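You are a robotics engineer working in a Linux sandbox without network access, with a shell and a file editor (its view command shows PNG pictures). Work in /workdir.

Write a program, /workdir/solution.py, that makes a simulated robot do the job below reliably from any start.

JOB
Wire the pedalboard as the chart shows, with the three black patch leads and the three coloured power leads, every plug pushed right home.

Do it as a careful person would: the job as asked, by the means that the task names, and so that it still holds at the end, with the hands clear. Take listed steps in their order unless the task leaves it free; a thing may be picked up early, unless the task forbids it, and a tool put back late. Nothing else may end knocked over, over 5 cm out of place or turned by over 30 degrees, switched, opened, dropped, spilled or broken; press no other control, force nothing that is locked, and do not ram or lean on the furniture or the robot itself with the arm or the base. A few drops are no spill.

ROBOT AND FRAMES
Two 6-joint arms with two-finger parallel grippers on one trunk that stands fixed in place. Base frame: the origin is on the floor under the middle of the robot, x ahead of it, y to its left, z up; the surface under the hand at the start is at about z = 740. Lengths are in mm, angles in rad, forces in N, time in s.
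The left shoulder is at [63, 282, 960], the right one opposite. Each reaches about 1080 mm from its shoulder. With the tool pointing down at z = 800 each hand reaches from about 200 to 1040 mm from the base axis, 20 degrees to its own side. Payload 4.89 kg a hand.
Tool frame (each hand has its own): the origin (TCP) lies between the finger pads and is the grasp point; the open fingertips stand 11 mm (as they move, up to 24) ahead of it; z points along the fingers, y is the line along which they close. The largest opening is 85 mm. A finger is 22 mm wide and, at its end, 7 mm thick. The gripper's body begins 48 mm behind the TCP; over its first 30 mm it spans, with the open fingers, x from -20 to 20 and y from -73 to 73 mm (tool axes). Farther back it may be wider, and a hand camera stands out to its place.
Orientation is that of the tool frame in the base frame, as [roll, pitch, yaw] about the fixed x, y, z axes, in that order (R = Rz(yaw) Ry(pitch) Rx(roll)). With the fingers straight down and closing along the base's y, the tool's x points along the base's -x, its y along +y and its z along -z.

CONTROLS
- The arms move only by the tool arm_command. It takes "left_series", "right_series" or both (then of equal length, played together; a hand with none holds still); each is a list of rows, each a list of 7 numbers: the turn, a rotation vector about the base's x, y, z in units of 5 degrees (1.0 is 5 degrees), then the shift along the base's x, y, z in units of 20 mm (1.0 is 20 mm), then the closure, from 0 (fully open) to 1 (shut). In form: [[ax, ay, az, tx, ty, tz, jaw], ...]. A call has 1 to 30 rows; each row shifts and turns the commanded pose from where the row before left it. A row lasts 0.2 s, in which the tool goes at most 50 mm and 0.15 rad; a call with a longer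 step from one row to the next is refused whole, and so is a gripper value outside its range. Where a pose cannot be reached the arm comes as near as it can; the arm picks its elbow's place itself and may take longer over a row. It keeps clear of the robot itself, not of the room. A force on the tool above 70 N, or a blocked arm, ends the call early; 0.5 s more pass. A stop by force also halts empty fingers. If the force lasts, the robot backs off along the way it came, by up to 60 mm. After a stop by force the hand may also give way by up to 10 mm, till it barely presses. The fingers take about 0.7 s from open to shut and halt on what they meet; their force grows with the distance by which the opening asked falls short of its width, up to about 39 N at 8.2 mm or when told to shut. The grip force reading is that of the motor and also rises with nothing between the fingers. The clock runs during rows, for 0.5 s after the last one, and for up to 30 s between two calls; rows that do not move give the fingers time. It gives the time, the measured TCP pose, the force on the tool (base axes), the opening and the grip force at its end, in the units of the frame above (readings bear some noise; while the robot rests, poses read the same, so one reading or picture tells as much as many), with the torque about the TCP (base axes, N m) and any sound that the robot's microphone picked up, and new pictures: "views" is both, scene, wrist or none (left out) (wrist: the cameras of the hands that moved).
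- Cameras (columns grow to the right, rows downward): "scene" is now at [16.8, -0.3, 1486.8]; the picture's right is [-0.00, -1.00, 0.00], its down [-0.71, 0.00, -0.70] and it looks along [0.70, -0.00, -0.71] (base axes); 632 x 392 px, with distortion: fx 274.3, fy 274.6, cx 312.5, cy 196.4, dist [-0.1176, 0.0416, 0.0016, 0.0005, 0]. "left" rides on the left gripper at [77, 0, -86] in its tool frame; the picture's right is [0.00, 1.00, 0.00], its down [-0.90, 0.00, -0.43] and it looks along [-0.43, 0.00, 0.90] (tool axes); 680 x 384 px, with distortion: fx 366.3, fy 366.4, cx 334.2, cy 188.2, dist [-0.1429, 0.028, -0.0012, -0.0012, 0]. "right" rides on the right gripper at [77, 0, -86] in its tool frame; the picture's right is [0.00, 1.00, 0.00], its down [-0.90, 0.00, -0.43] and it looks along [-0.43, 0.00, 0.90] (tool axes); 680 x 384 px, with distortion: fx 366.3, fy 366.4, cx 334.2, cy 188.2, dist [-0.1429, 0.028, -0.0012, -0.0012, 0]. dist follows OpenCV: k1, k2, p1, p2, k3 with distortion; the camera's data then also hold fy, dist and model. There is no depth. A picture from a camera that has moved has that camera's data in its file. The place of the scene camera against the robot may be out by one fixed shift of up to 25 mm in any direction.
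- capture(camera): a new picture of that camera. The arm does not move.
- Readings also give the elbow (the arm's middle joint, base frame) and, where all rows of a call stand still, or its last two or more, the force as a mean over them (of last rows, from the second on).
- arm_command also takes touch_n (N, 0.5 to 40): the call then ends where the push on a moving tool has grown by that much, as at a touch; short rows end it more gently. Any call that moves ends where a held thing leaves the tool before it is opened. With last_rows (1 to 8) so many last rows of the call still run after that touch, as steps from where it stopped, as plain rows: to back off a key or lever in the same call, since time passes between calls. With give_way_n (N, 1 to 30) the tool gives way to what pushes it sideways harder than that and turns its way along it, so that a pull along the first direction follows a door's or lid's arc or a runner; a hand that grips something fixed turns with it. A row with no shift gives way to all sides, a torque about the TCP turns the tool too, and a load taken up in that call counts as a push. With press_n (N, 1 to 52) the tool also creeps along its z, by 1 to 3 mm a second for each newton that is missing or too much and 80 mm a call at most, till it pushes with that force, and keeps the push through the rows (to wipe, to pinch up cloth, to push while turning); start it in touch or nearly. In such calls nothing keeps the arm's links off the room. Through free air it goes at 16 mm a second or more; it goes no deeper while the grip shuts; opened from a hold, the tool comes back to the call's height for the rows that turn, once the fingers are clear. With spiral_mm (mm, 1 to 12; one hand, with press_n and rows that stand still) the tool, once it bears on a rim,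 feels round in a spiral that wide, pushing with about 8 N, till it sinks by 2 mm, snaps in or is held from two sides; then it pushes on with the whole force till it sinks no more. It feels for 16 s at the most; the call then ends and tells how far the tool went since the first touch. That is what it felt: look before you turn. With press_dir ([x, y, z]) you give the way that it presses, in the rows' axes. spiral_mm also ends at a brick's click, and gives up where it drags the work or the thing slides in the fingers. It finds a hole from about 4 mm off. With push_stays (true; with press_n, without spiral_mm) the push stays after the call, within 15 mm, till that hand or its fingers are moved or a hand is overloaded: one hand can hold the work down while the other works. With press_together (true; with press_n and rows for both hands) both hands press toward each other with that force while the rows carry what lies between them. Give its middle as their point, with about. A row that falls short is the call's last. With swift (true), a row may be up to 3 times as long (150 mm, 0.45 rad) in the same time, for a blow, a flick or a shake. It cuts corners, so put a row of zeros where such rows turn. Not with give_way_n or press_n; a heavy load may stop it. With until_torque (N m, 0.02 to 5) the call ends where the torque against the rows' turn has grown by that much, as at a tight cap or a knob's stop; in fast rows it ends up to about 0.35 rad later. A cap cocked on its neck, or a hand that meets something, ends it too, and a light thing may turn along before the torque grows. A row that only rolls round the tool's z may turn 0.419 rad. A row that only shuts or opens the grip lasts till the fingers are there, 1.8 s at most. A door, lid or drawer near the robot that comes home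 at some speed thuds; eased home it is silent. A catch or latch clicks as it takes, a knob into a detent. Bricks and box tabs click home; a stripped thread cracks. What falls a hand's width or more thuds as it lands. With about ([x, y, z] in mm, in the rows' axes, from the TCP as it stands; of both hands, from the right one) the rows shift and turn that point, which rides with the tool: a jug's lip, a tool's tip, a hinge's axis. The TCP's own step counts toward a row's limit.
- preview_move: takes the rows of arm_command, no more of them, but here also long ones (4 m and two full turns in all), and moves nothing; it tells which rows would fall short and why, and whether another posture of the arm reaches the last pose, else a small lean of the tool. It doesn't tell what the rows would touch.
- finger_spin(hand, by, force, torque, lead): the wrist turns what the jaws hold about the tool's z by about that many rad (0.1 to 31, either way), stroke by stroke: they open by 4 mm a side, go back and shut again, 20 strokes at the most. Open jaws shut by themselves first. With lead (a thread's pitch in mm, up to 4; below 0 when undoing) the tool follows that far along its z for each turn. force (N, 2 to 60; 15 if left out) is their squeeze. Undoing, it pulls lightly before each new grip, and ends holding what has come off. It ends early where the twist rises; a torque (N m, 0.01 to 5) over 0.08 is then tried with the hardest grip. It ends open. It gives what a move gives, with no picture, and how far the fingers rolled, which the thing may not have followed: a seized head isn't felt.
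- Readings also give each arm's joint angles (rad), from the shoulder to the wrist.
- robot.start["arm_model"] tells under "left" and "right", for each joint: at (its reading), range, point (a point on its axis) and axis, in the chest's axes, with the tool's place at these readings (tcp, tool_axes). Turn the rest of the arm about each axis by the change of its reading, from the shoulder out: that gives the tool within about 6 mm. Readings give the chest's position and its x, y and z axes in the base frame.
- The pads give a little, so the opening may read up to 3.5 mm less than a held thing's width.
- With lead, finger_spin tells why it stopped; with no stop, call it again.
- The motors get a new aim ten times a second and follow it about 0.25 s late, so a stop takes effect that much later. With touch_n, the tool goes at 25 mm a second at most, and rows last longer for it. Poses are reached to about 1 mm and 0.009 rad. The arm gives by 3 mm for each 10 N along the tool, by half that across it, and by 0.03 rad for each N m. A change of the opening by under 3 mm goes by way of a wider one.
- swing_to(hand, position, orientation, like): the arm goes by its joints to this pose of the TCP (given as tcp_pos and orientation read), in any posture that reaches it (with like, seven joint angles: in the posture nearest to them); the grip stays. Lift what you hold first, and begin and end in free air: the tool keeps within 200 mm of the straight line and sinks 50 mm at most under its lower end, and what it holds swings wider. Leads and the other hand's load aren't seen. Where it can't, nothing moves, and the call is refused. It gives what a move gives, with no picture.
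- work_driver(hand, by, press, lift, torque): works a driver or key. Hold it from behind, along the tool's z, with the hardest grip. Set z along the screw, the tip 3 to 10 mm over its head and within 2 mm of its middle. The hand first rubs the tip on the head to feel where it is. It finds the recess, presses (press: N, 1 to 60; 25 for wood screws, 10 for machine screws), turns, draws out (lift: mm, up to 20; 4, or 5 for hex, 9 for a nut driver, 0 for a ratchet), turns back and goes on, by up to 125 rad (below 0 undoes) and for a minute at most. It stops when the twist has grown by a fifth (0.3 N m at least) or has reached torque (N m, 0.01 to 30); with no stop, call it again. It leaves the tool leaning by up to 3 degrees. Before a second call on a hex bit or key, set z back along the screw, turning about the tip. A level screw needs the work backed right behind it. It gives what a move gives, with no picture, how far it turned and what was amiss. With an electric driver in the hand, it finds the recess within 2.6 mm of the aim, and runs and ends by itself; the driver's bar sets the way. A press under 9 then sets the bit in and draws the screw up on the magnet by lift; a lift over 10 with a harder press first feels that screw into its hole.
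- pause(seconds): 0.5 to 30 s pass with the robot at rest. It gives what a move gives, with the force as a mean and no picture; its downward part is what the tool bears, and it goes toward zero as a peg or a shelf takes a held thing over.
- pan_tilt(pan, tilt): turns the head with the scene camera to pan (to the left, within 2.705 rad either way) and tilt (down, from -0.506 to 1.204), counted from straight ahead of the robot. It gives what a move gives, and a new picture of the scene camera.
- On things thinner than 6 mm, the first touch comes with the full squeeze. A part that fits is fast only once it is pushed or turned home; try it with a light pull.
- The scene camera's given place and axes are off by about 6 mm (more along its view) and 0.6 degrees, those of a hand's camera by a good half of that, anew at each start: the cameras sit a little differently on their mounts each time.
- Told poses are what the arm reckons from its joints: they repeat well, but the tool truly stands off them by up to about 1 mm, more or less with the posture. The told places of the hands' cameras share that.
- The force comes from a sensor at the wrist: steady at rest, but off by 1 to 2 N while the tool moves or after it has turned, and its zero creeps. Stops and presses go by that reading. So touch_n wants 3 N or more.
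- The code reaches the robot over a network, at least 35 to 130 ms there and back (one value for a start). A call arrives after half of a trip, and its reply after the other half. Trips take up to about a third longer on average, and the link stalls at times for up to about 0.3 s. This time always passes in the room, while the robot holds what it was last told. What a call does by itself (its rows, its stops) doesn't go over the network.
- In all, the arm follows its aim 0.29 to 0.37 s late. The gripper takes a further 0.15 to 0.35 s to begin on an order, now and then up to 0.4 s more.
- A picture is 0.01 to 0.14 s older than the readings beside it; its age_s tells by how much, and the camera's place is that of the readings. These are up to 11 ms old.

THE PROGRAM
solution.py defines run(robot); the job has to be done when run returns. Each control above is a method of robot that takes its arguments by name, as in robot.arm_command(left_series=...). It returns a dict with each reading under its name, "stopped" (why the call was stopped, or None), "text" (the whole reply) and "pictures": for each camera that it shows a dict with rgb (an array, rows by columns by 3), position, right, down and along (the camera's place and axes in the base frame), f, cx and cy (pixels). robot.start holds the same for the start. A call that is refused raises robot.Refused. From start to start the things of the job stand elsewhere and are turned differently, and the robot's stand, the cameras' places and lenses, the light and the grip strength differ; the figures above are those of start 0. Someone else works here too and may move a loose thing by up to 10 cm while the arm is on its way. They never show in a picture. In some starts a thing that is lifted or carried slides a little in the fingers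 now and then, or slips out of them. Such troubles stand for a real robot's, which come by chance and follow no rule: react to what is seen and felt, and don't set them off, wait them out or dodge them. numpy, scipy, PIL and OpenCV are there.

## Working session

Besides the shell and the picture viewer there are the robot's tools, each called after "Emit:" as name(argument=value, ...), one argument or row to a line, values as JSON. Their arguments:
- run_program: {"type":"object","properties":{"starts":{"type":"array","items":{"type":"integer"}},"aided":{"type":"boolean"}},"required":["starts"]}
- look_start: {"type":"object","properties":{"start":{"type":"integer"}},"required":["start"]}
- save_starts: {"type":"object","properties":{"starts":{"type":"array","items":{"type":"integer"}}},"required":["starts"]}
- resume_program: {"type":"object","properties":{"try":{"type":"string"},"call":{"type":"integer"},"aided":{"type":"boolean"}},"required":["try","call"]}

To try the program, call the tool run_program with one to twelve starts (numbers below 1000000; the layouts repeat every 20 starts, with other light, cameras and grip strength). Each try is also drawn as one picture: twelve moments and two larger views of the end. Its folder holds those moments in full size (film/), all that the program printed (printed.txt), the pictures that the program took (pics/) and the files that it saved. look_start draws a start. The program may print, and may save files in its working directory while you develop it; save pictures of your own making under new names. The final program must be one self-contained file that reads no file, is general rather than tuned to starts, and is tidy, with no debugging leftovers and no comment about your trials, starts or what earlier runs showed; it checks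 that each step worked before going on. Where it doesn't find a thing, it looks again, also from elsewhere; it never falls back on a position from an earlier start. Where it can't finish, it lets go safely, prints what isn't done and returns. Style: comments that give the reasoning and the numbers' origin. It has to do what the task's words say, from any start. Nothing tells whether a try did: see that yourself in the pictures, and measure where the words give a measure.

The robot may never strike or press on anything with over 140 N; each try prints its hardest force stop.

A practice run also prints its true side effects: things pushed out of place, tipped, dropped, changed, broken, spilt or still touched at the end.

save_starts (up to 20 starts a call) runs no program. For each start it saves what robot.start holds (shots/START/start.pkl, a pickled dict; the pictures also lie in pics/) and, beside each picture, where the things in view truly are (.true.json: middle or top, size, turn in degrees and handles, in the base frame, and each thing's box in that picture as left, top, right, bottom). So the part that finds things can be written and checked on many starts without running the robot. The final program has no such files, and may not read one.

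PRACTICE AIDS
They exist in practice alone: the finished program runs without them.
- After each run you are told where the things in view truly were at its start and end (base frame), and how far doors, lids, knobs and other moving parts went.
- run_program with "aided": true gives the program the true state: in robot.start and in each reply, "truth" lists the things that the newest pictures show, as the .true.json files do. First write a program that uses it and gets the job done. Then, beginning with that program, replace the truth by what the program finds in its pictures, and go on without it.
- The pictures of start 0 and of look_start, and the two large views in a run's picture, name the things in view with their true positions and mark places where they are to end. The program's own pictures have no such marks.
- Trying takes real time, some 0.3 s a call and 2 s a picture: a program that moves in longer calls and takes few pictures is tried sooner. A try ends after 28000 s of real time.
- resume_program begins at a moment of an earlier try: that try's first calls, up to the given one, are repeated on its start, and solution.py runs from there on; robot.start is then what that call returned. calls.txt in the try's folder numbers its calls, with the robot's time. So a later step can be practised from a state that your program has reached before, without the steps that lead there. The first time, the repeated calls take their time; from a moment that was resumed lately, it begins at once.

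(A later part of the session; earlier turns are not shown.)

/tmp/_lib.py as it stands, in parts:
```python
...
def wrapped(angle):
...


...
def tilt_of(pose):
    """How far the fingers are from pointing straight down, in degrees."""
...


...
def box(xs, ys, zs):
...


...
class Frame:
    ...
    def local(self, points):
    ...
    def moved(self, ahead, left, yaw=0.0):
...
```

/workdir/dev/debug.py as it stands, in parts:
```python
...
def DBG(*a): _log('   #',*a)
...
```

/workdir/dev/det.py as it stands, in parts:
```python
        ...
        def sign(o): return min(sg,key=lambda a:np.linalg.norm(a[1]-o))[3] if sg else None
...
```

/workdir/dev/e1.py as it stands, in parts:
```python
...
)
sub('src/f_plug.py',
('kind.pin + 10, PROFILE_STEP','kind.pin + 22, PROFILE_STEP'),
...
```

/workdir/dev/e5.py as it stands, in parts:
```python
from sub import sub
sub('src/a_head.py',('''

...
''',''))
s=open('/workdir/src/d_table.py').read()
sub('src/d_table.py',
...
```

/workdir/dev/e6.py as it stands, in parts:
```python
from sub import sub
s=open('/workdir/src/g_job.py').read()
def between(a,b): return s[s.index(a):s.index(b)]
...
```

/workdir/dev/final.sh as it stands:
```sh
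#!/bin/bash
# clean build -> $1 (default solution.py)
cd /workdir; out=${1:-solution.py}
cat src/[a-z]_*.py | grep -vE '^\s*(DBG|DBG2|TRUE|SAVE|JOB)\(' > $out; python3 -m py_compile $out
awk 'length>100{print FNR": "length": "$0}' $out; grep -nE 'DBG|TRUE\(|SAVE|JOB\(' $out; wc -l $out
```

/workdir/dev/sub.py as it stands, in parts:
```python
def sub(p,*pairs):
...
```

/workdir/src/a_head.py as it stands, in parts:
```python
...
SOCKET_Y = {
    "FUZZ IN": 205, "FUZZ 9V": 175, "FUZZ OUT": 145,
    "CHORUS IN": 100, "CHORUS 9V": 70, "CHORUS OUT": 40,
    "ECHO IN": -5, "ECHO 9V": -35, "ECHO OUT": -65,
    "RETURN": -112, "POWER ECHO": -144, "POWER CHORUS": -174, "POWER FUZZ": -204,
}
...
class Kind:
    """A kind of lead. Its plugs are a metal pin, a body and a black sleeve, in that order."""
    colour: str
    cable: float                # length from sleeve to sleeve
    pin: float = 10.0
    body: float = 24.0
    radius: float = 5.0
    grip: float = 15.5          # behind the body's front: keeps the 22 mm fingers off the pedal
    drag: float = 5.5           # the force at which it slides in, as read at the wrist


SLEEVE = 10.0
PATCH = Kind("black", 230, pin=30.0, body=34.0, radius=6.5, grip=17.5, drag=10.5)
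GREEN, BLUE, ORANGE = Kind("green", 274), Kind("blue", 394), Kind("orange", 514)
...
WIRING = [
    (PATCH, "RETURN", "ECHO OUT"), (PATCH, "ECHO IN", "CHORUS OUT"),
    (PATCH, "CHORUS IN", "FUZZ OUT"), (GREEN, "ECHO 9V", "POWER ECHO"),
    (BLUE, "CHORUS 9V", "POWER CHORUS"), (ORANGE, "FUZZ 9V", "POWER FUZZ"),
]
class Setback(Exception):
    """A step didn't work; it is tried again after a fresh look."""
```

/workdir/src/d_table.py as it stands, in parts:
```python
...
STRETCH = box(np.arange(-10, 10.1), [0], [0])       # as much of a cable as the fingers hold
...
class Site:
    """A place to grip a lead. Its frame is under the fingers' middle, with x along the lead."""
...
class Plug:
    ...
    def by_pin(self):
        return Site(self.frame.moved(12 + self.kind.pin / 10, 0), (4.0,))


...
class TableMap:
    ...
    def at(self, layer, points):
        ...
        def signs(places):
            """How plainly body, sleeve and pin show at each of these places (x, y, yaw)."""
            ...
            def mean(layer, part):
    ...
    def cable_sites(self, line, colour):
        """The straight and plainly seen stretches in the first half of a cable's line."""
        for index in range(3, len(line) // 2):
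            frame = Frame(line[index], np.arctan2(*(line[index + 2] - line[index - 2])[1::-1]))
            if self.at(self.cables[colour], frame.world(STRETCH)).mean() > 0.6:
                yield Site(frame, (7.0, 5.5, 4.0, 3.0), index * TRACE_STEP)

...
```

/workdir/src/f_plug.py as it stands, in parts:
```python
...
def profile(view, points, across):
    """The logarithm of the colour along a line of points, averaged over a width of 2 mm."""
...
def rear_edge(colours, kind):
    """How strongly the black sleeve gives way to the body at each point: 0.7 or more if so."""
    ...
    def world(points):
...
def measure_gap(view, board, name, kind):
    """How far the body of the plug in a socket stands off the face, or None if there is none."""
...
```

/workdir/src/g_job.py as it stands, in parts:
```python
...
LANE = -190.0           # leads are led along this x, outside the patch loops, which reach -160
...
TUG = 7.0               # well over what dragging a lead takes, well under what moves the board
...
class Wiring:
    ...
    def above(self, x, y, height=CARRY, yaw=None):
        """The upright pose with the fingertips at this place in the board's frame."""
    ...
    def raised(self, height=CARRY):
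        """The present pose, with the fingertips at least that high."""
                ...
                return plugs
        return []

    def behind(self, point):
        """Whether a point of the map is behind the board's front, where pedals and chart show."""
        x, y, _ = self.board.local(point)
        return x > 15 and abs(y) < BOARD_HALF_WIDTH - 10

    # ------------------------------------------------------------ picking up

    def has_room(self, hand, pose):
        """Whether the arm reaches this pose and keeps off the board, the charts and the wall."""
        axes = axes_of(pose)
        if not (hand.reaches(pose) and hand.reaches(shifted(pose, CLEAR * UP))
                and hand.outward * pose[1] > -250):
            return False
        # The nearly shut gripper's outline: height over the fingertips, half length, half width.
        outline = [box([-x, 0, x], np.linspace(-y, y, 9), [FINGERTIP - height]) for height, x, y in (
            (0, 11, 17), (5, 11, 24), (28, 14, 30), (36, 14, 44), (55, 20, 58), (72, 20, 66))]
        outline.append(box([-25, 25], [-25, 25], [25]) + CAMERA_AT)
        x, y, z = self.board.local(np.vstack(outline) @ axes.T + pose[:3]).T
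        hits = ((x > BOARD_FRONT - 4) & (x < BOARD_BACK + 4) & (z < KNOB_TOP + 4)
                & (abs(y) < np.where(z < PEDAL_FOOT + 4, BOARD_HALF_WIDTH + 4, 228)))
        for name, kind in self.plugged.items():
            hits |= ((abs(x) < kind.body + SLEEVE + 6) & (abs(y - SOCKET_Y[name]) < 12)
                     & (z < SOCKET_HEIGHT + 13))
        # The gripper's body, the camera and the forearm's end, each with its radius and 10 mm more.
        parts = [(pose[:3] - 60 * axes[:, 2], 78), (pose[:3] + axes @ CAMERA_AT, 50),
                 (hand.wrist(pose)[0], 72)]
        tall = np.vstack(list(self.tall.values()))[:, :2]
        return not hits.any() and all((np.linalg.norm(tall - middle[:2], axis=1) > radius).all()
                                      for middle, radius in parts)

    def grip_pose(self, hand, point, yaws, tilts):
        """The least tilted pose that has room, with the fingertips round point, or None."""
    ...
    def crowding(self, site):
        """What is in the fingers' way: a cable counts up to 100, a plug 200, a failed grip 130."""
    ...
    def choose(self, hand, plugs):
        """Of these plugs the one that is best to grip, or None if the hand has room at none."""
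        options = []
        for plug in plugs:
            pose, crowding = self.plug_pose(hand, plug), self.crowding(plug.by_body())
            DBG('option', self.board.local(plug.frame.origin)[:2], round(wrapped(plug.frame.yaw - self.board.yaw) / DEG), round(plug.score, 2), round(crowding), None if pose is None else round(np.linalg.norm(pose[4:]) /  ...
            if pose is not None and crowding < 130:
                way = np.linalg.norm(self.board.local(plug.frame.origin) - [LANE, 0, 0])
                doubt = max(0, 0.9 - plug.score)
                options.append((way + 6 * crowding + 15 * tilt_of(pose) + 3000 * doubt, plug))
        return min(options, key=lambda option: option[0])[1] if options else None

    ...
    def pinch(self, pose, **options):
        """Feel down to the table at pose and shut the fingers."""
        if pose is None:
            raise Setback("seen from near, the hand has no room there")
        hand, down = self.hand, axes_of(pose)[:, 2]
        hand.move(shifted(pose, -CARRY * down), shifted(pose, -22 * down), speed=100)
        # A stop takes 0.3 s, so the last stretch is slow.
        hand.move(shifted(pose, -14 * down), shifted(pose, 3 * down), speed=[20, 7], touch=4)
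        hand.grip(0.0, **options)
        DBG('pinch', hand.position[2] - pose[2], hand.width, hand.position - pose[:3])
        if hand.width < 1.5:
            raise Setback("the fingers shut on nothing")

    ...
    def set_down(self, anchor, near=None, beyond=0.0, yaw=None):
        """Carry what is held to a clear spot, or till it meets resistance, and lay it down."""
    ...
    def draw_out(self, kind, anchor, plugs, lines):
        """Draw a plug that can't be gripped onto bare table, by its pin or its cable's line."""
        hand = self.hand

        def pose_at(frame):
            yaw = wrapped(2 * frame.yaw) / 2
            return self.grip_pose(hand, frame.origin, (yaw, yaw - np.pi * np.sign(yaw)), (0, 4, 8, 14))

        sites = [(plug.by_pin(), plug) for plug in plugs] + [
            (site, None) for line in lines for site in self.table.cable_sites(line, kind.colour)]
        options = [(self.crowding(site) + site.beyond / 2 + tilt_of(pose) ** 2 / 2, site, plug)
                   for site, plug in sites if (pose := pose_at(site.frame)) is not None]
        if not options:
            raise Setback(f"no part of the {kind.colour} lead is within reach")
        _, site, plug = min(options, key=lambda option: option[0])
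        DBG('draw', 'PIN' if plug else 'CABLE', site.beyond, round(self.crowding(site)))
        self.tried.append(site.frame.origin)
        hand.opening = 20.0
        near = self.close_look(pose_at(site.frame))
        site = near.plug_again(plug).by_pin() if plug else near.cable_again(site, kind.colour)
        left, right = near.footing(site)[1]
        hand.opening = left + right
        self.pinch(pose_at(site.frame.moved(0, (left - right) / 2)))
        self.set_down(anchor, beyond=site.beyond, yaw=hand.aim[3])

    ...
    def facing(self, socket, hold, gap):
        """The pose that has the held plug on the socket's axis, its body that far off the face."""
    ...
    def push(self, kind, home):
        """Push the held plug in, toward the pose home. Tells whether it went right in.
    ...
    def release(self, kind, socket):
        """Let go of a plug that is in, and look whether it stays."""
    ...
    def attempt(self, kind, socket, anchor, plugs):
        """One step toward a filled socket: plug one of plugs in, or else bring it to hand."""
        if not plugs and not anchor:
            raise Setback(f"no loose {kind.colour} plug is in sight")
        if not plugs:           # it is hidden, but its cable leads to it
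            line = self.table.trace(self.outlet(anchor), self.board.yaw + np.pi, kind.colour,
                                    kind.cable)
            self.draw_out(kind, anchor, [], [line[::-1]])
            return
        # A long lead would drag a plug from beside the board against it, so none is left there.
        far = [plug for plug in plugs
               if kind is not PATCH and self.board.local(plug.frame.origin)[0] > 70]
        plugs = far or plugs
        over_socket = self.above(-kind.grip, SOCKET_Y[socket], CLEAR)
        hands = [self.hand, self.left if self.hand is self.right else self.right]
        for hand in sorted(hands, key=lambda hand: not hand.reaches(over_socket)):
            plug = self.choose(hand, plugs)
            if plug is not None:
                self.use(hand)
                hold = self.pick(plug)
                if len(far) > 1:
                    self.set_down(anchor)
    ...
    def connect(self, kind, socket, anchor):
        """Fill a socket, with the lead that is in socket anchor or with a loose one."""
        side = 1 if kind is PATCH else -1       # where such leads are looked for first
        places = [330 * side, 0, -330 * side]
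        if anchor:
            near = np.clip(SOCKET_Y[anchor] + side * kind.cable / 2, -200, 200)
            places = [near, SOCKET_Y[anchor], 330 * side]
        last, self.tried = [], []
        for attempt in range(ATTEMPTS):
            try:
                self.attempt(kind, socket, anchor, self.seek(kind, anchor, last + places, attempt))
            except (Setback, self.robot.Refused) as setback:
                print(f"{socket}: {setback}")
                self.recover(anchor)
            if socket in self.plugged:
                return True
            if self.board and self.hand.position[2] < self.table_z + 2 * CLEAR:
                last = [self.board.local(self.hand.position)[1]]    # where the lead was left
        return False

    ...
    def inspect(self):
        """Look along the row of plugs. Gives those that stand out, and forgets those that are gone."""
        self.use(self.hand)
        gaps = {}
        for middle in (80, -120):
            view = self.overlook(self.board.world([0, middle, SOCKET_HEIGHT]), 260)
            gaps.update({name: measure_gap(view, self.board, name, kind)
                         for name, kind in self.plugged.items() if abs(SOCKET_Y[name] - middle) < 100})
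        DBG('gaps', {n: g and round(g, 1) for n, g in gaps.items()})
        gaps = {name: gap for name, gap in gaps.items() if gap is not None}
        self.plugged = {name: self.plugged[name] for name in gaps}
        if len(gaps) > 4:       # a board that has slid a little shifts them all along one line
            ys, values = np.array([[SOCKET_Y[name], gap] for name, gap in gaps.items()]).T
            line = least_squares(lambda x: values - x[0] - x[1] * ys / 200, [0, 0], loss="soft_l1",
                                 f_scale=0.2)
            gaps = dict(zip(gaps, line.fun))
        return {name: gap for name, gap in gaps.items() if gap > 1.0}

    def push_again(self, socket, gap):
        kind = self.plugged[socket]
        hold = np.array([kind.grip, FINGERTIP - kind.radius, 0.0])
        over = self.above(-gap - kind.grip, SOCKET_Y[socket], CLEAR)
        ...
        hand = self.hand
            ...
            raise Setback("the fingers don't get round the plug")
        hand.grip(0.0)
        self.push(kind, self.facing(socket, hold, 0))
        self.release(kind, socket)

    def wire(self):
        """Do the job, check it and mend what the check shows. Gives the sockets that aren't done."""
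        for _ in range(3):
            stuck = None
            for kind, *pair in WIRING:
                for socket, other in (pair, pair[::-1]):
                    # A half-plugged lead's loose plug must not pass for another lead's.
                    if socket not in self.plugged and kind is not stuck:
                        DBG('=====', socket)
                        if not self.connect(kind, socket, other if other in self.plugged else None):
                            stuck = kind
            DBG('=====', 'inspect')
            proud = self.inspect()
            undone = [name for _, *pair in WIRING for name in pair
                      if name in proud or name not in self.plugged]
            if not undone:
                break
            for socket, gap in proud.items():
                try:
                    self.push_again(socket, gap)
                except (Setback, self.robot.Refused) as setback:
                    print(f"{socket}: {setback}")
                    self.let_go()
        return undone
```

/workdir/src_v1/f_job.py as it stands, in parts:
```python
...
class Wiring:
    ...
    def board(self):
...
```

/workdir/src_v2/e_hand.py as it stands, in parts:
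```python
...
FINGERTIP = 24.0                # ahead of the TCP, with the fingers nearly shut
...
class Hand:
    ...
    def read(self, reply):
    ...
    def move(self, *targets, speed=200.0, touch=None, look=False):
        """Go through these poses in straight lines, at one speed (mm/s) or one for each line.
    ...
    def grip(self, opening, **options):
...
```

View /workdir/v/a.png

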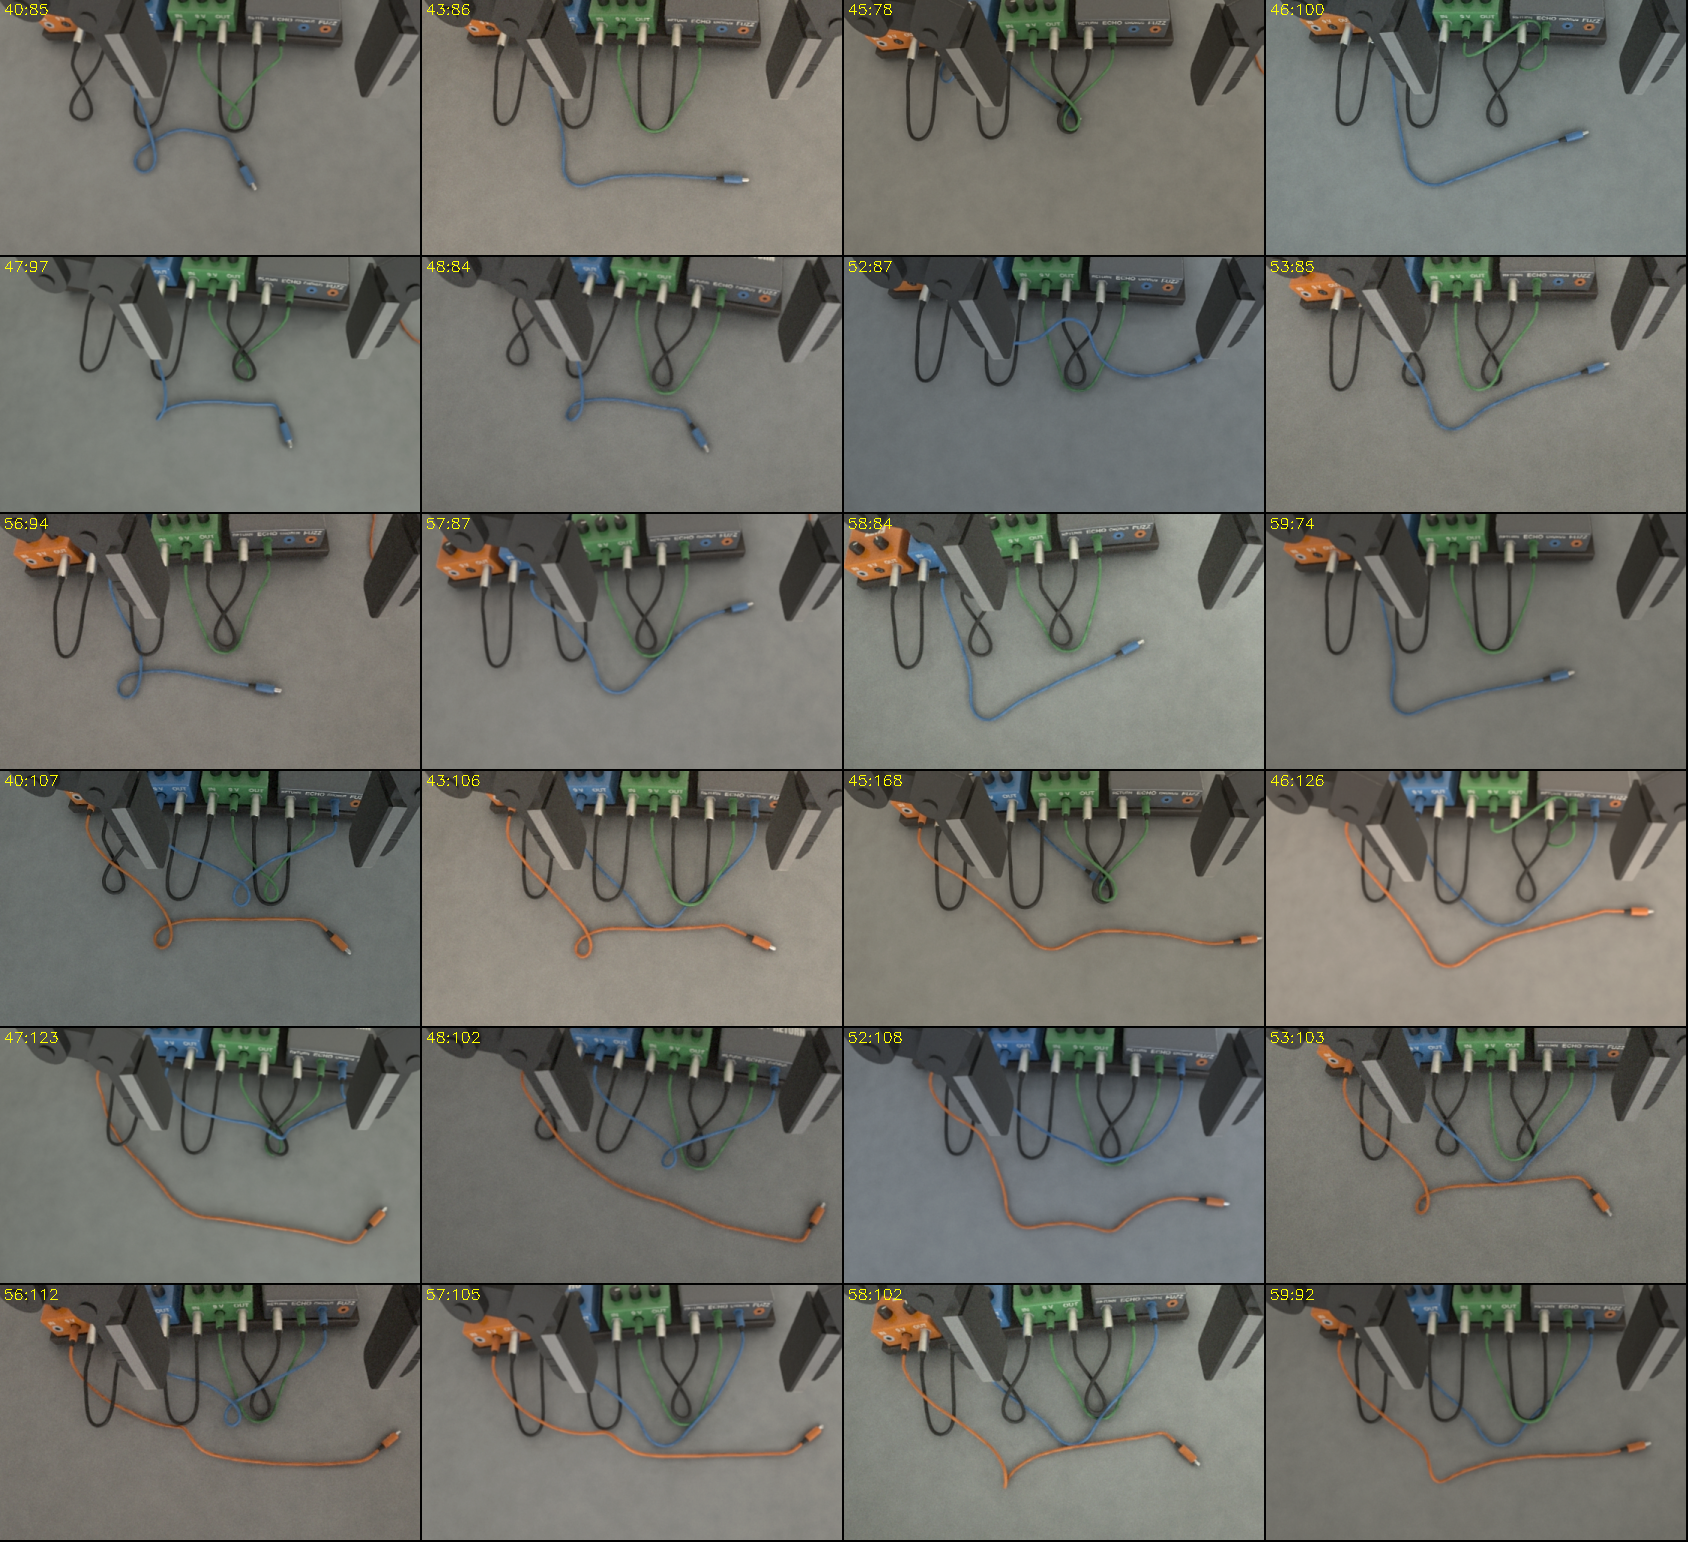

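```bash
cd /workdir && cat dev/main_pa.py; python3 dev/brief.py -a '01[5-7]_*' | grep -oE '^(##.*|[A-Z0-9 ]+:)|PIN [^]]*\]' | grep -B1 PIN | grep -v '^--' | tr '\n' ';'; echo; cat src/c_board.py; dev/final.sh /tmp/f.py
```

```text
def run(robot):
    job = Wiring(robot)
    JOB(job)
    job.plugged = {name: kind for kind, *pair in WIRING for name in pair}
    job.right.calibrated = True
    job.right.mount = np.array(MOUNT[:3] + [m * DEG for m in MOUNT[3:]])
    job.table_z = 740.2
    print(job.inspect())
    for name in ("ECHO IN", "CHORUS 9V", "POWER CHORUS"):
        DBG('=====', name)
        try:
            job.push_again(name, 1.5)
        except Setback as s:
            print(s); job.let_go()
    print(job.inspect())
    job.park()
MOUNT=[1.6,-.7,0,.3,.4,-.1]
POWER CHORUS:;PIN 0.0 1 v88 [pinch 0.7 w5.6];POWER CHORUS:;PIN 0.0 10 v85 {the plug isn't where it was seen} v92 PIN 0.0 139 v93 {the plug isn't where it was seen} v98 [pinch 16.9 w3.1];POWER ECHO:;PIN 0.0 0 v72 [pinch 8.9 w0.0];PIN 0.0 130 v82 [pinch 9.2 w0.0];CHORUS 9V:;PIN 0.0 0 v86 [pinch 0.5 w5.6];


# ---------------------------------------------------------------- finding the board

def pedal_points():
    """Points on one pedal's top and face, and points just outside its outline."""
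    across = np.linspace(3 - PEDAL_HALF_WIDTH, PEDAL_HALF_WIDTH - 3, 11)
    along = np.linspace(3, PEDAL_DEPTH - 3, 12)
    beside = [-PEDAL_HALF_WIDTH - 20, PEDAL_HALF_WIDTH + 20]
    on = [grid(along, across, [PEDAL_TOP]), grid([0], across, [PEDAL_FOOT + 4, PEDAL_FOOT + 10])]
    off = [grid([0], across, [PEDAL_FOOT - 6, PEDAL_FOOT - 14]), grid(along, beside, [PEDAL_TOP]),
           grid([PEDAL_DEPTH + 8], across, [PEDAL_TOP])]
    return [np.vstack([part.reshape(-1, 3) for part in parts]) for parts in (on, off)]


def find_board(view):
    """The board's frame from its three coloured pedals, as good as the camera's place, or None."""
    maps = colour_maps(balanced(view.rgb))
    blobs = {}
    for colour, sure in maps.items():
        mask = cv2.morphologyEx((sure > 0.5).astype(np.uint8), cv2.MORPH_CLOSE, np.ones((3, 3)))
        mask = cv2.morphologyEx(mask, cv2.MORPH_OPEN, np.ones((4, 4)))     # drops the leads
        _, _, stats, middles = cv2.connectedComponentsWithStats(mask)
        largest = 1 + np.argsort(-stats[1:, cv2.CC_STAT_AREA])[:5]
        if not len(largest):
            return None
        blobs[colour] = view.cast(middles[largest], (TABLE_Z + PEDAL_TOP) * UP, UP)
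    maps = {colour: blurred(sure, 1.0) for colour, sure in maps.items()}
    on, off = pedal_points()

    def fit(board):
        shares = []
        for colour, y in PEDAL_Y.items():
            seen = view.sample(maps[colour], board.moved(0, y).world(np.vstack([on, off]))[None])[0]
            shares.append(seen[:len(on)].mean() - seen[len(on):].mean())
        return np.mean(shares) + min(shares)

    found = []
    for orange in blobs["orange"]:
        for green in blobs["green"]:
            row = orange - green
            if abs(np.linalg.norm(row) - (PEDAL_Y["orange"] - PEDAL_Y["green"])) < 50:
                middle = Frame((orange + green) / 2 - PEDAL_TOP * UP, np.arctan2(-row[0], row[1]))
                guess = middle.moved(-PEDAL_DEPTH / 3, -PEDAL_Y["blue"])
                change, score = climb(lambda x: fit(guess.moved(*x)), [15, 10, 4 * DEG])
                found.append((score, guess.moved(*change)))
    # The chart shows the same three colours, but stands behind the board.
    good = [board for score, board in found if score > max(0.8, 0.85 * max(s for s, _ in found))]
    DBG('board', [(round(s, 2), b.origin.round()) for s, b in found if s>.5])
    return min(good, key=lambda board: board.origin[0], default=None)


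FACE_STEP = 0.25        # mm a cell, where a socket face is looked at square on
# How far the board (x, y, yaw) may be from its first guess, and a hand camera from its told place.
BOARD_SPREAD = np.array([10, 10, 1 * DEG])
MOUNT_SPREAD = np.array([4, 4, 7, 0.4 * DEG, 0.4 * DEG, 0.4 * DEG])


def socket_pattern(name, size):
    """The brightness round a socket's hole, out to this radius, and a mask of that disc."""
    side = np.arange(-size, size + 0.01, FACE_STEP)
    radius = np.hypot(side[None], side[:, None])
    if name.endswith("9V"):
        bright = (radius > 3) & (radius < 4)        # a bright rim in a black nut
    else:
        bright = radius > (3.1 if name.startswith("POWER") else 3.5)
    return blurred(bright, 0.45 / FACE_STEP), (radius < size).astype(np.float32)


def find_socket(view, board, name, within, size=6.0, least=0.8):
    """The pixel of the middle of a socket's hole, or None.

    The nut covers a radius of 6 mm; a free socket in plain view matches at 0.85 to 0.99.
    """
    side = np.arange(-size - within, size + within + 0.01, FACE_STEP)
    points = board.world(grid([0.0], SOCKET_Y[name] + side, SOCKET_HEIGHT + side)[0])
    pattern, mask = socket_pattern(name, size)
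    face = view.sample(view.rgb.mean(2), points)
    scores = cv2.matchTemplate(face, pattern, cv2.TM_CCOEFF_NORMED, mask=mask)
    best, cell = peak(np.where(abs(scores) <= 1, scores, 0))
    dy, dz = cell * FACE_STEP - within
    pixel = view.project(board.world([0.0, SOCKET_Y[name] + dy, SOCKET_HEIGHT + dz]))
    whole = (pixel > 8).all() and (pixel < np.array(view.rgb.shape[1::-1]) - 9).all()
    DBG2('match', name, round(best, 2), pixel, round(dy, 1), round(dz, 1))
    return pixel if best > least and whole else None


def fit_sockets(pictures, names, board, mount, free_mount):
    """Fit the board's frame, and the camera's mount if free_mount, to these sockets in pictures.

    Gives (board, mount), or None unless each picture bears that out.
    """
    for within in (12, 3):          # under half the sockets' pitch, then only the near matches
        sightings = [(index, name, find_socket(View(picture, mount), board, name, within))
                     for index, picture in enumerate(pictures) for name in names]
        sightings = [sighting for sighting in sightings if sighting[2] is not None]

        def changed(x):
            return board.moved(*x[:3]), mount + x[3:] if free_mount else mount

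        def misses(x):
            frame, camera = changed(x)
            views = [View(picture, camera) for picture in pictures]
            doubts = np.r_[x[:3] / BOARD_SPREAD, camera / MOUNT_SPREAD]
            return np.concatenate([views[index].project(socket_at(frame, name)) - pixel
                                   for index, name, pixel in sightings] + [0.3 * doubts])

        result = least_squares(misses, np.zeros(9 if free_mount else 3), loss="soft_l1",
                               f_scale=0.5, x_scale="jac")
        board, mount = changed(result.x)
    agree = np.linalg.norm(result.fun[:2 * len(sightings)].reshape(-1, 2), axis=1) < 2.5
    votes = np.bincount([index for index, _, _ in sightings], np.where(agree, 1, -1), len(pictures))
    DBG('sockets', votes, agree.mean().round(2), result.fun.std().round(2), board.origin.round(2), round(board.yaw / DEG, 2), mount[:3].round(2), (mount[3:] / DEG).round(2))
    return (board, mount) if (votes >= (2 if free_mount else 1)).all() else None
532: 101:             if (signs(place) > [0.33, 0.45, 0.45]).all():       # a plain plug has 0.7 to 0.9 of each
669: 101:         short = "out of reach" in reply["text"] or np.linalg.norm(self.position - poses[-1][:3]) > 15
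762: 101:     """A mark near the plug's tip: its place along and over the axis, and its strength at each point.
826: 101:     edges = max((rear_edge(profile(view, board.world(box(along, [SOCKET_Y[name] + aside], [height])),
827: 102:                                    across), kind) - 0.05 * abs(aside) for aside in (0, -2, 2, -4, 4)),
961: 103:         """Map the table before the board or, far enough out, beside it. Each attempt differs a bit."""
989: 102:         """Of these black plugs, which look alike, the anchored lead's; none while that's in doubt."""
1029: 101:         outline = [box([-x, 0, x], np.linspace(-y, y, 9), [FINGERTIP - height]) for height, x, y in (
1168: 103:             return self.grip_pose(hand, frame.origin, (yaw, yaw - np.pi * np.sign(yaw)), (0, 4, 8, 14))
1334: 103:         """Look along the row of plugs. Gives those that stand out, and forgets those that are gone."""
1340: 103:                          for name, kind in self.plugged.items() if abs(SOCKET_Y[name] - middle) < 100})
1367: 101:         """Do the job, check it and mend what the check shows. Gives the sockets that aren't done."""
1401 /tmp/f.py
```

```bash
cd /workdir && awk '/===== CHORUS IN/,/===== FUZZ OUT/' runs/017_start47/log.txt | grep -v '^>' | cut -c1-120 | tr '\n' ' ' | sed 's/   # / | /g' | cut -c1-2500; python3 dev/vs.py 3 0.9 017_start47:35,37,39,41,43,44,46,47,49
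```

```text
 | ===== CHORUS IN  | view 34  | view 35  | view 36  | option [-180.6  317.7] 84 1.06 178 0  | option [-154.2  307.2] 58 1.04 184 0  | option [-180.6  317.7] 84 1.06 178 None  | option [-154.2  307.2] 58 1.04 184 None  | draw CABLE 16.0 11  | view 37  | cable 16.0 [637.9 308.9 745.2] [0.7 0. ] 0.99  | pinch 0.599999999999909 4.3 [ 0.8 -0.1  0.6]  | view 38  | view 39  | view 40  | option [-208.5  329.9] 55 1.14 180 0  | option [-234.4  340.9] 82 1.05 182 0  | option [-208.5  329.9] 55 1.14 180 None  | option [-234.4  340.9] 82 1.05 182 None  | draw CABLE 16.0 2  | view 41  | cable 16.0 [586.6 336.8 745.2] [-0.8  0. ] 0.99  | pinch 0.39999999999997726 4.3 [-0.3  0.2  0.4]  | view 42  | view 43  | option [-182.1  309.7] 82 1.04 162 0  | option [-156.7  299.1] 56 1.02 169 0  | option [-182.1  309.7] 82 1.04 162 None  | option [-156.7  299.1] 56 1.02 169 None  | draw CABLE 52.0 0  | view 44  | cable 52.0 [609.5 274.7 745.2] [-0.2  0. ] 0.92  | pinch 0.2999999999999545 4.0 [-1.1 -0.2  0.3]  | view 45  | view 46  | option [-85.9 281.7] 62 0.98 157 0  | option [-114.6  289.1] 92 0.94 145 0  | option [-85.9 281.7] 62 0.98 157 None  | option [-114.6  289.1] 92 0.94 145 None  | draw CABLE 16.0 2  | view 47  | cable 16.0 [709.1 271.6 745.2] [-0.6 -0.1] 0.95  | pinch 5.0 4.0 [-0.2 -0.1  5. ]  | view 48  | view 49  | view 50  | option [-167.3  386.2] 67 1.02 5 0  | option [-73.8 301.2] 17 0.99 8 0  | view 51  | pick [755.9 339.  745.2] [-0.4  0.4] 9 0.87  | true []  | pinch 0.09999999999990905 12.7 [-0.5  0.1  0.1]  | view 52  | edge 1.29  | hold [18.6 17.6] -0.1 0.7  | view 53  | true []  | edge 1.18  | hold [18.7 17.5] -0.2 0.67  | hole [ 0.  -0.2]  | push -25.0 24.9 1.4 False   | push 1.0 2.5 10.6 False   | push 2.6 0.8 10.3 False snap  | push 4.2 -0.2 11.1 False   |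 push 5.8 -0.4 17.3 False   | view 54  | gap -0.09999999999817533  | true []  | ===== FUZZ OUT 
```

View /workdir/v/a.png

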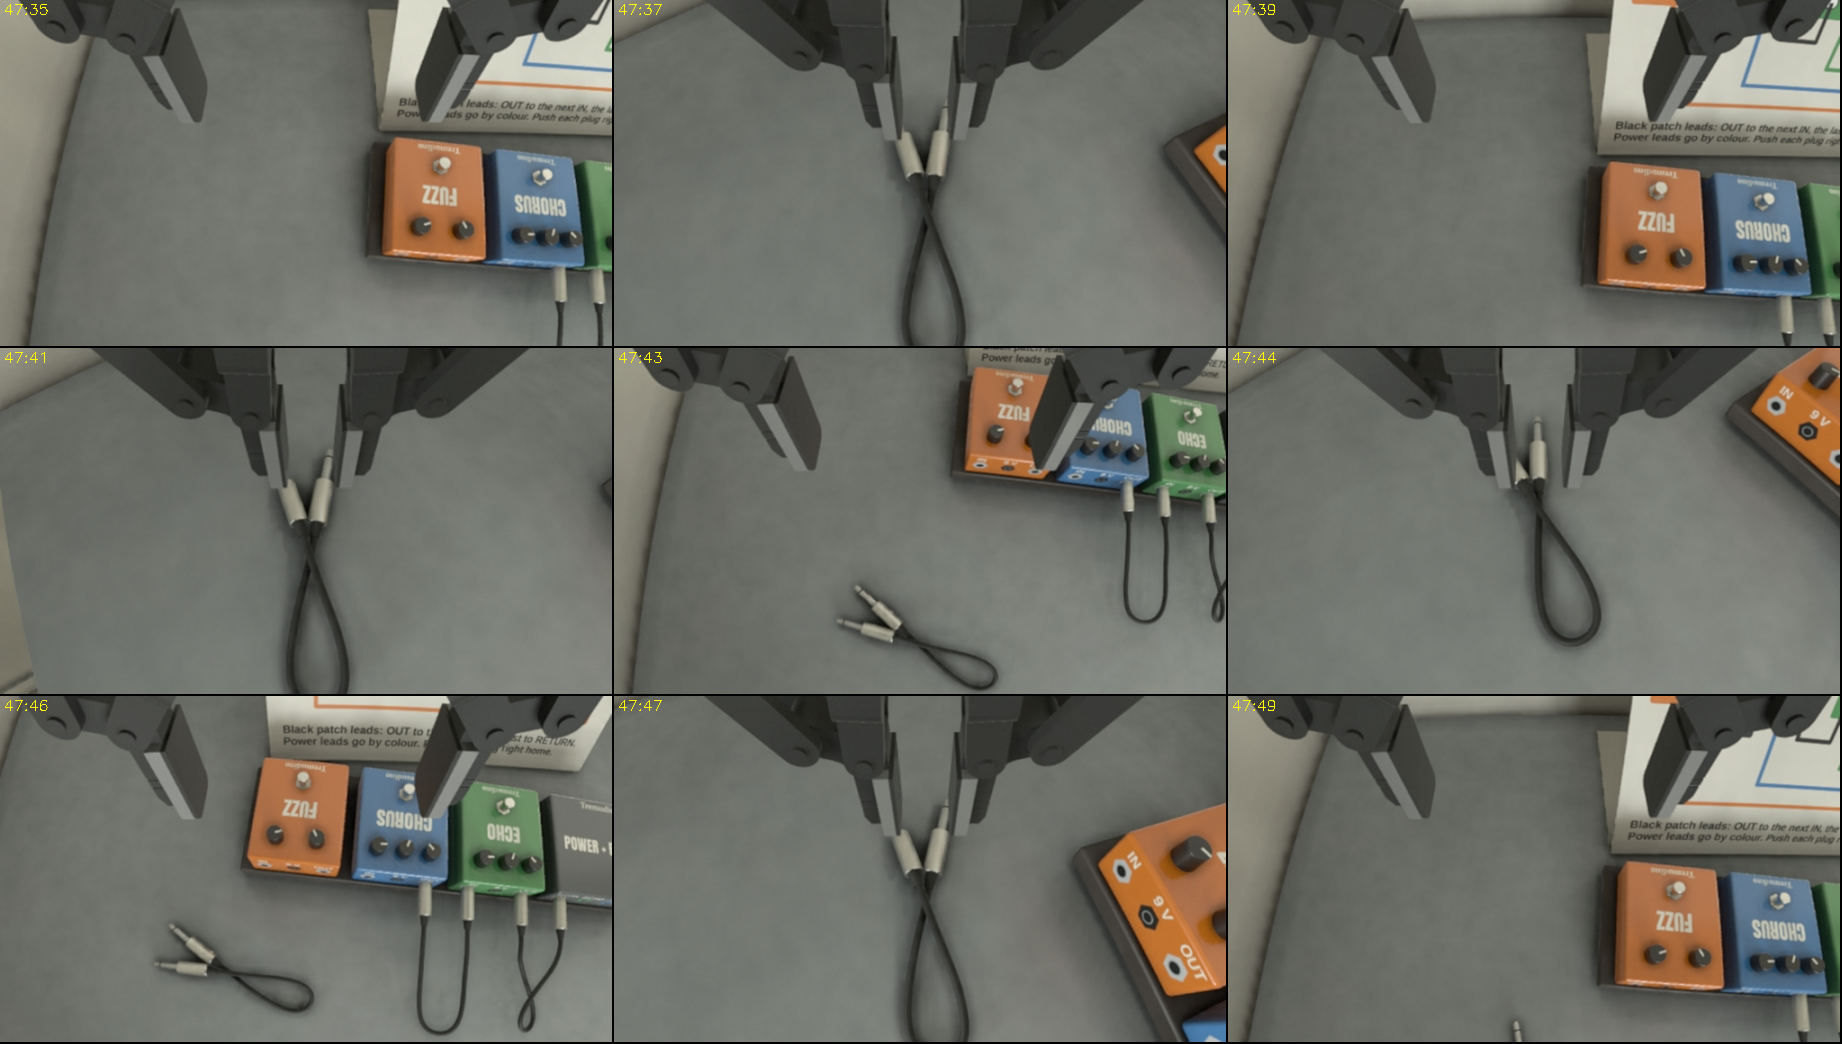

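```bash
cd /workdir && rm -rf src_v3 && cp -r src src_v3 && cat > /tmp/e.py <<'E'
exec(open('/workdir/dev/sub.py').read())
sub('src/d_table.py',
('''        return Site(self.frame.moved(12 + self.kind.pin / 10, 0), (4.0,))''',
 '''        return Site(self.frame.moved(14 + self.kind.pin / 10, 0), (6.0, 4.5))'''),
('''            if (signs(place) > [0.33, 0.45, 0.45]).all():       # a plain plug has 0.7 to 0.9 of each''',
 '''            if (signs(place) > [0.33, 0.45, 0.45]).all():   # a plain plug has 0.7 to 0.9 of each'''),
('''        """The straight and plainly seen stretches in the first half of a cable's line."""''',
 '''        """The straight, uncrossed and plainly seen stretches in the first half of a line."""'''),
('''            if self.at(self.cables[colour], frame.world(STRETCH)).mean() > 0.6:
''','''            if (self.at(self.cables[colour], frame.world(STRETCH)).mean() > 0.6
                    and np.linalg.norm(line[index + 10:] - line[index], axis=1).min() > 8):
'''))
sub('src/e_hand.py',
('''        short = "out of reach" in reply["text"] or np.linalg.norm(self.position - poses[-1][:3]) > 15
        if reply["stopped"] or short:''',
'''        short = np.linalg.norm(self.position - poses[-1][:3]) > 15
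        if reply["stopped"] or short or "out of reach" in reply["text"]:'''))
sub('src/f_plug.py',
('''    """A mark near the plug's tip: its place along and over the axis, and its strength at each point.
''','''    """A mark near the plug's tip: its place along and over the axis, and its strength by point.
'''),
('''    edges = max((rear_edge(profile(view, board.world(box(along, [SOCKET_Y[name] + aside], [height])),
                                   across), kind) - 0.05 * abs(aside) for aside in (0, -2, 2, -4, 4)),
                key=np.max)
''','''    line = board.world(box(along, [SOCKET_Y[name]], [height]))
    edges = max((rear_edge(profile(view, line + aside * across, across), kind) - 0.05 * abs(aside)
                 for aside in (0, -2, 2, -4, 4)), key=np.max)
'''))
sub('src/a_head.py',
('''    drag: float = 5.5           # the force at which it slides in, as read at the wrist
''','''    drag: float = 5.5           # the force at which it slides in, as read at the wrist
    side: int = -1              # the side of the board (1: left) on which it is looked for first
'''),
('''grip=17.5, drag=10.5)''','''grip=17.5, drag=10.5, side=1)'''))
sub('src/g_job.py',
('''        """Map the table before the board or, far enough out, beside it. Each attempt differs a bit."""''',
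 '''        """Map the table before the board or, farther out, beside it. Attempts differ a little."""'''),
('''        """Of these black plugs, which look alike, the anchored lead's; none while that's in doubt."""''',
 '''        """Of these black plugs, which look alike, the anchored lead's; none if in doubt."""'''),
('''        outline = [box([-x, 0, x], np.linspace(-y, y, 9), [FINGERTIP - height]) for height, x, y in (
            (0, 11, 17), (5, 11, 24), (28, 14, 30), (36, 14, 44), (55, 20, 58), (72, 20, 66))]
''','''        sizes = [(0, 11, 17), (5, 11, 24), (28, 14, 30), (36, 14, 44), (55, 20, 58), (72, 20, 66)]
        outline = [box([-x, 0, x], np.linspace(-y, y, 9), [FINGERTIP - z]) for z, x, y in sizes]
'''),
('''        if hand.width < 1.5:
''','''        if hand.width < 0.6:            # a thin cable, hard squeezed, still reads over 1 mm
'''),
('''            yaw = wrapped(2 * frame.yaw) / 2
            return self.grip_pose(hand, frame.origin, (yaw, yaw - np.pi * np.sign(yaw)), (0, 4, 8, 14))
''','''            yaw = wrapped(2 * frame.yaw) / 2
            either_way = yaw, yaw - np.pi * np.sign(yaw)
            return self.grip_pose(hand, frame.origin, either_way, (0, 4, 8, 14))
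'''),
('''        options = [(self.crowding(site) + site.beyond / 2 + tilt_of(pose) ** 2 / 2, site, plug)
                   for site, plug in sites if (pose := pose_at(site.frame)) is not None]
''','''        options = []
        for site, plug in sites:
            pose = pose_at(site.frame)
            if pose is not None:
                # A long pin is the surest hold, then the cable near its plug, then a short pin.
                doubt = PATCH.pin - kind.pin if plug else site.beyond / 2
                options.append((self.crowding(site) + doubt + tilt_of(pose) ** 2 / 2, site, plug))
'''),
('''        # A long lead would drag a plug from beside the board against it, so none is left there.
        far = [plug for plug in plugs
               if kind is not PATCH and self.board.local(plug.frame.origin)[0] > 70]
        plugs = far or plugs
''','''        # From beside the board, a long lead's trailing plug would be dragged against it or under
        # the loops. So such a plug is the one to take, and of two far back, one is first laid out.
        far = self.alongside(plugs, 70)
        plugs = far or self.alongside(plugs, -100) or plugs
'''),
('''    # ------------------------------------------------------------ picking up
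''','''    def alongside(self, plugs, depth):
        """Those of these plugs that are a power lead's and lie beside the board, beyond that x."""
        places = [self.board.local(plug.frame.origin) for plug in plugs]
        return [plug for plug, (x, y, _) in zip(plugs, places)
                if plug.kind is not PATCH and x > depth and abs(y) > 200]

    # ------------------------------------------------------------ picking up
'''),
('''        side = 1 if kind is PATCH else -1       # where such leads are looked for first
        places = [330 * side, 0, -330 * side]
        if anchor:
            near = np.clip(SOCKET_Y[anchor] + side * kind.cable / 2, -200, 200)
            places = [near, SOCKET_Y[anchor], 330 * side]
''','''        places = [330 * kind.side, 0, -330 * kind.side]
        if anchor:
            near = np.clip(SOCKET_Y[anchor] + kind.side * kind.cable / 2, -200, 200)
            places = [near, SOCKET_Y[anchor], 330 * kind.side]
'''),
('''        """Look along the row of plugs. Gives those that stand out, and forgets those that are gone."""''',
 '''        """Look along the row of plugs. Gives those that stand out, and forgets those gone."""'''),
('''            gaps.update({name: measure_gap(view, self.board, name, kind)
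                         for name, kind in self.plugged.items() if abs(SOCKET_Y[name] - middle) < 100})
''','''            for name, kind in self.plugged.items():
                if abs(SOCKET_Y[name] - middle) < 100:
                    gaps[name] = measure_gap(view, self.board, name, kind)
'''),
('''    def push_again(self, socket, gap):
        kind = self.plugged[socket]
''','''    def regrip(self, socket, gap):
        """Grip a plug that stands that far out of its socket. Gives its hold."""
        kind = self.plugged[socket]
'''),
('''        hand.grip(0.0)
        self.push(kind, self.facing(socket, hold, 0))
        self.release(kind, socket)

    def wire(self):
        """Do the job, check it and mend what the check shows. Gives the sockets that aren't done."""
        for _ in range(3):
            stuck = None
            for kind, *pair in WIRING:
                for socket, other in (pair, pair[::-1]):
                    # A half-plugged lead's loose plug must not pass for another lead's.
                    if socket not in self.plugged and kind is not stuck:
                        DBG('=====', socket)
                        if not self.connect(kind, socket, other if other in self.plugged else None):
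                            stuck = kind
''','''        hand.grip(0.0)
        return hold

    def push_again(self, socket, gap):
        kind, hold = self.plugged[socket], self.regrip(socket, gap)
        self.push(kind, self.facing(socket, hold, 0))
        self.release(kind, socket)

    def unplug(self, socket):
        """Pull a plug out and draw its lead from under the loops, so that it can be laid anew."""
        DBG('=====', 'unplug')
        kind, hold = self.plugged[socket], self.regrip(socket, 0.0)
        hand, self.located = self.hand, False       # the pull may move the board
        hand.move(self.facing(socket, hold, kind.pin + 25), speed=12)
        if hand.width < 1.5 * kind.radius:
            raise Setback("the plug doesn't come out")
        del self.plugged[socket]
        hand.move(self.raised(), self.above(LANE - 50, SOCKET_Y[socket]), speed=25, touch=TUG)
        self.set_down(None, self.board.world([LANE - 50, 200 * kind.side, 0]))

    def lay(self, kind, pair):
        """Fill both sockets of a lead. Tells whether that leaves no lead half plugged in."""
        for socket, other in (pair, pair[::-1]):
            anchor = other if other in self.plugged else None
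            if socket not in self.plugged and not self.connect(kind, socket, anchor):
                if anchor:
                    with self.guarded(anchor):
                        self.unplug(anchor)
                return other not in self.plugged
        return True

    def wire(self):
        """Do the job, check it and mend what the check shows. Gives the sockets not done."""
        for _ in range(3):
            stuck = None
            for kind, *pair in WIRING:
                # A half-plugged lead's loose plug must not pass for another lead's.
                if kind is not stuck and not (self.lay(kind, pair) and self.lay(kind, pair)):
                    stuck = kind
'''))
E
python3 /tmp/e.py && sed -n '/def connect/,$p' src/g_job.py
```

```text
    def connect(self, kind, socket, anchor):
        """Fill a socket, with the lead that is in socket anchor or with a loose one."""
        places = [330 * kind.side, 0, -330 * kind.side]
        if anchor:
            near = np.clip(SOCKET_Y[anchor] + kind.side * kind.cable / 2, -200, 200)
            places = [near, SOCKET_Y[anchor], 330 * kind.side]
        last, self.tried = [], []
        for attempt in range(ATTEMPTS):
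            try:
                self.attempt(kind, socket, anchor, self.seek(kind, anchor, last + places, attempt))
            except (Setback, self.robot.Refused) as setback:
                print(f"{socket}: {setback}")
                self.recover(anchor)
            if socket in self.plugged:
                return True
            if self.board and self.hand.position[2] < self.table_z + 2 * CLEAR:
                last = [self.board.local(self.hand.position)[1]]    # where the lead was left
        return False

    def recover(self, anchor):
        """Lay down the plug that the hand holds, if any, and lift the hand clear."""
        with suppress(Setback, self.robot.Refused):
            if self.hand.opening == 0 and self.hand.width > 7:
                self.set_down(anchor)
        with suppress(Setback, self.robot.Refused):
            self.let_go()

    # ------------------------------------------------------------ checking

    def inspect(self):
        """Look along the row of plugs. Gives those that stand out, and forgets those gone."""
        self.use(self.hand)
        gaps = {}
        for middle in (80, -120):
            view = self.overlook(self.board.world([0, middle, SOCKET_HEIGHT]), 260)
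            for name, kind in self.plugged.items():
                if abs(SOCKET_Y[name] - middle) < 100:
                    gaps[name] = measure_gap(view, self.board, name, kind)
        DBG('gaps', {n: g and round(g, 1) for n, g in gaps.items()})
        gaps = {name: gap for name, gap in gaps.items() if gap is not None}
        self.plugged = {name: self.plugged[name] for name in gaps}
        if len(gaps) > 4:       # a board that has slid a little shifts them all along one line
            ys, values = np.array([[SOCKET_Y[name], gap] for name, gap in gaps.items()]).T
            line = least_squares(lambda x: values - x[0] - x[1] * ys / 200, [0, 0], loss="soft_l1",
                                 f_scale=0.2)
            gaps = dict(zip(gaps, line.fun))
        return {name: gap for name, gap in gaps.items() if gap > 1.0}

    def regrip(self, socket, gap):
        """Grip a plug that stands that far out of its socket. Gives its hold."""
        kind = self.plugged[socket]
        hold = np.array([kind.grip, FINGERTIP - kind.radius, 0.0])
        over = self.above(-gap - kind.grip, SOCKET_Y[socket], CLEAR)
        if not self.hand.reaches(over):
            self.use(self.left if self.hand is self.right else self.right)
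        hand = self.hand
        hand.opening = 2 * kind.radius + 5
        hand.move(shifted(over, 30 * UP))
        hand.look(shifted(over, (CARRY - CLEAR) * UP))
        if hand.move(self.facing(socket, hold, gap), speed=10, touch=4):
            raise Setback("the fingers don't get round the plug")
        hand.grip(0.0)
        return hold

    def push_again(self, socket, gap):
        kind, hold = self.plugged[socket], self.regrip(socket, gap)
        self.push(kind, self.facing(socket, hold, 0))
        self.release(kind, socket)

    def unplug(self, socket):
        """Pull a plug out and draw its lead from under the loops, so that it can be laid anew."""
        DBG('=====', 'unplug')
        kind, hold = self.plugged[socket], self.regrip(socket, 0.0)
        hand, self.located = self.hand, False       # the pull may move the board
        hand.move(self.facing(socket, hold, kind.pin + 25), speed=12)
        if hand.width < 1.5 * kind.radius:
            raise Setback("the plug doesn't come out")
        del self.plugged[socket]
        hand.move(self.raised(), self.above(LANE - 50, SOCKET_Y[socket]), speed=25, touch=TUG)
        self.set_down(None, self.board.world([LANE - 50, 200 * kind.side, 0]))

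    def lay(self, kind, pair):
        """Fill both sockets of a lead. Tells whether that leaves no lead half plugged in."""
        for socket, other in (pair, pair[::-1]):
            anchor = other if other in self.plugged else None
            if socket not in self.plugged and not self.connect(kind, socket, anchor):
                if anchor:
                    with self.guarded(anchor):
                        self.unplug(anchor)
                return other not in self.plugged
        return True

    def wire(self):
        """Do the job, check it and mend what the check shows. Gives the sockets not done."""
        for _ in range(3):
            stuck = None
            for kind, *pair in WIRING:
                # A half-plugged lead's loose plug must not pass for another lead's.
                if kind is not stuck and not (self.lay(kind, pair) and self.lay(kind, pair)):
                    stuck = kind
            DBG('=====', 'inspect')
            proud = self.inspect()
            undone = [name for _, *pair in WIRING for name in pair
                      if name in proud or name not in self.plugged]
            if not undone:
                break
            for socket, gap in proud.items():
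                try:
                    self.push_again(socket, gap)
                except (Setback, self.robot.Refused) as setback:
                    print(f"{socket}: {setback}")
                    self.let_go()
        return undone
```

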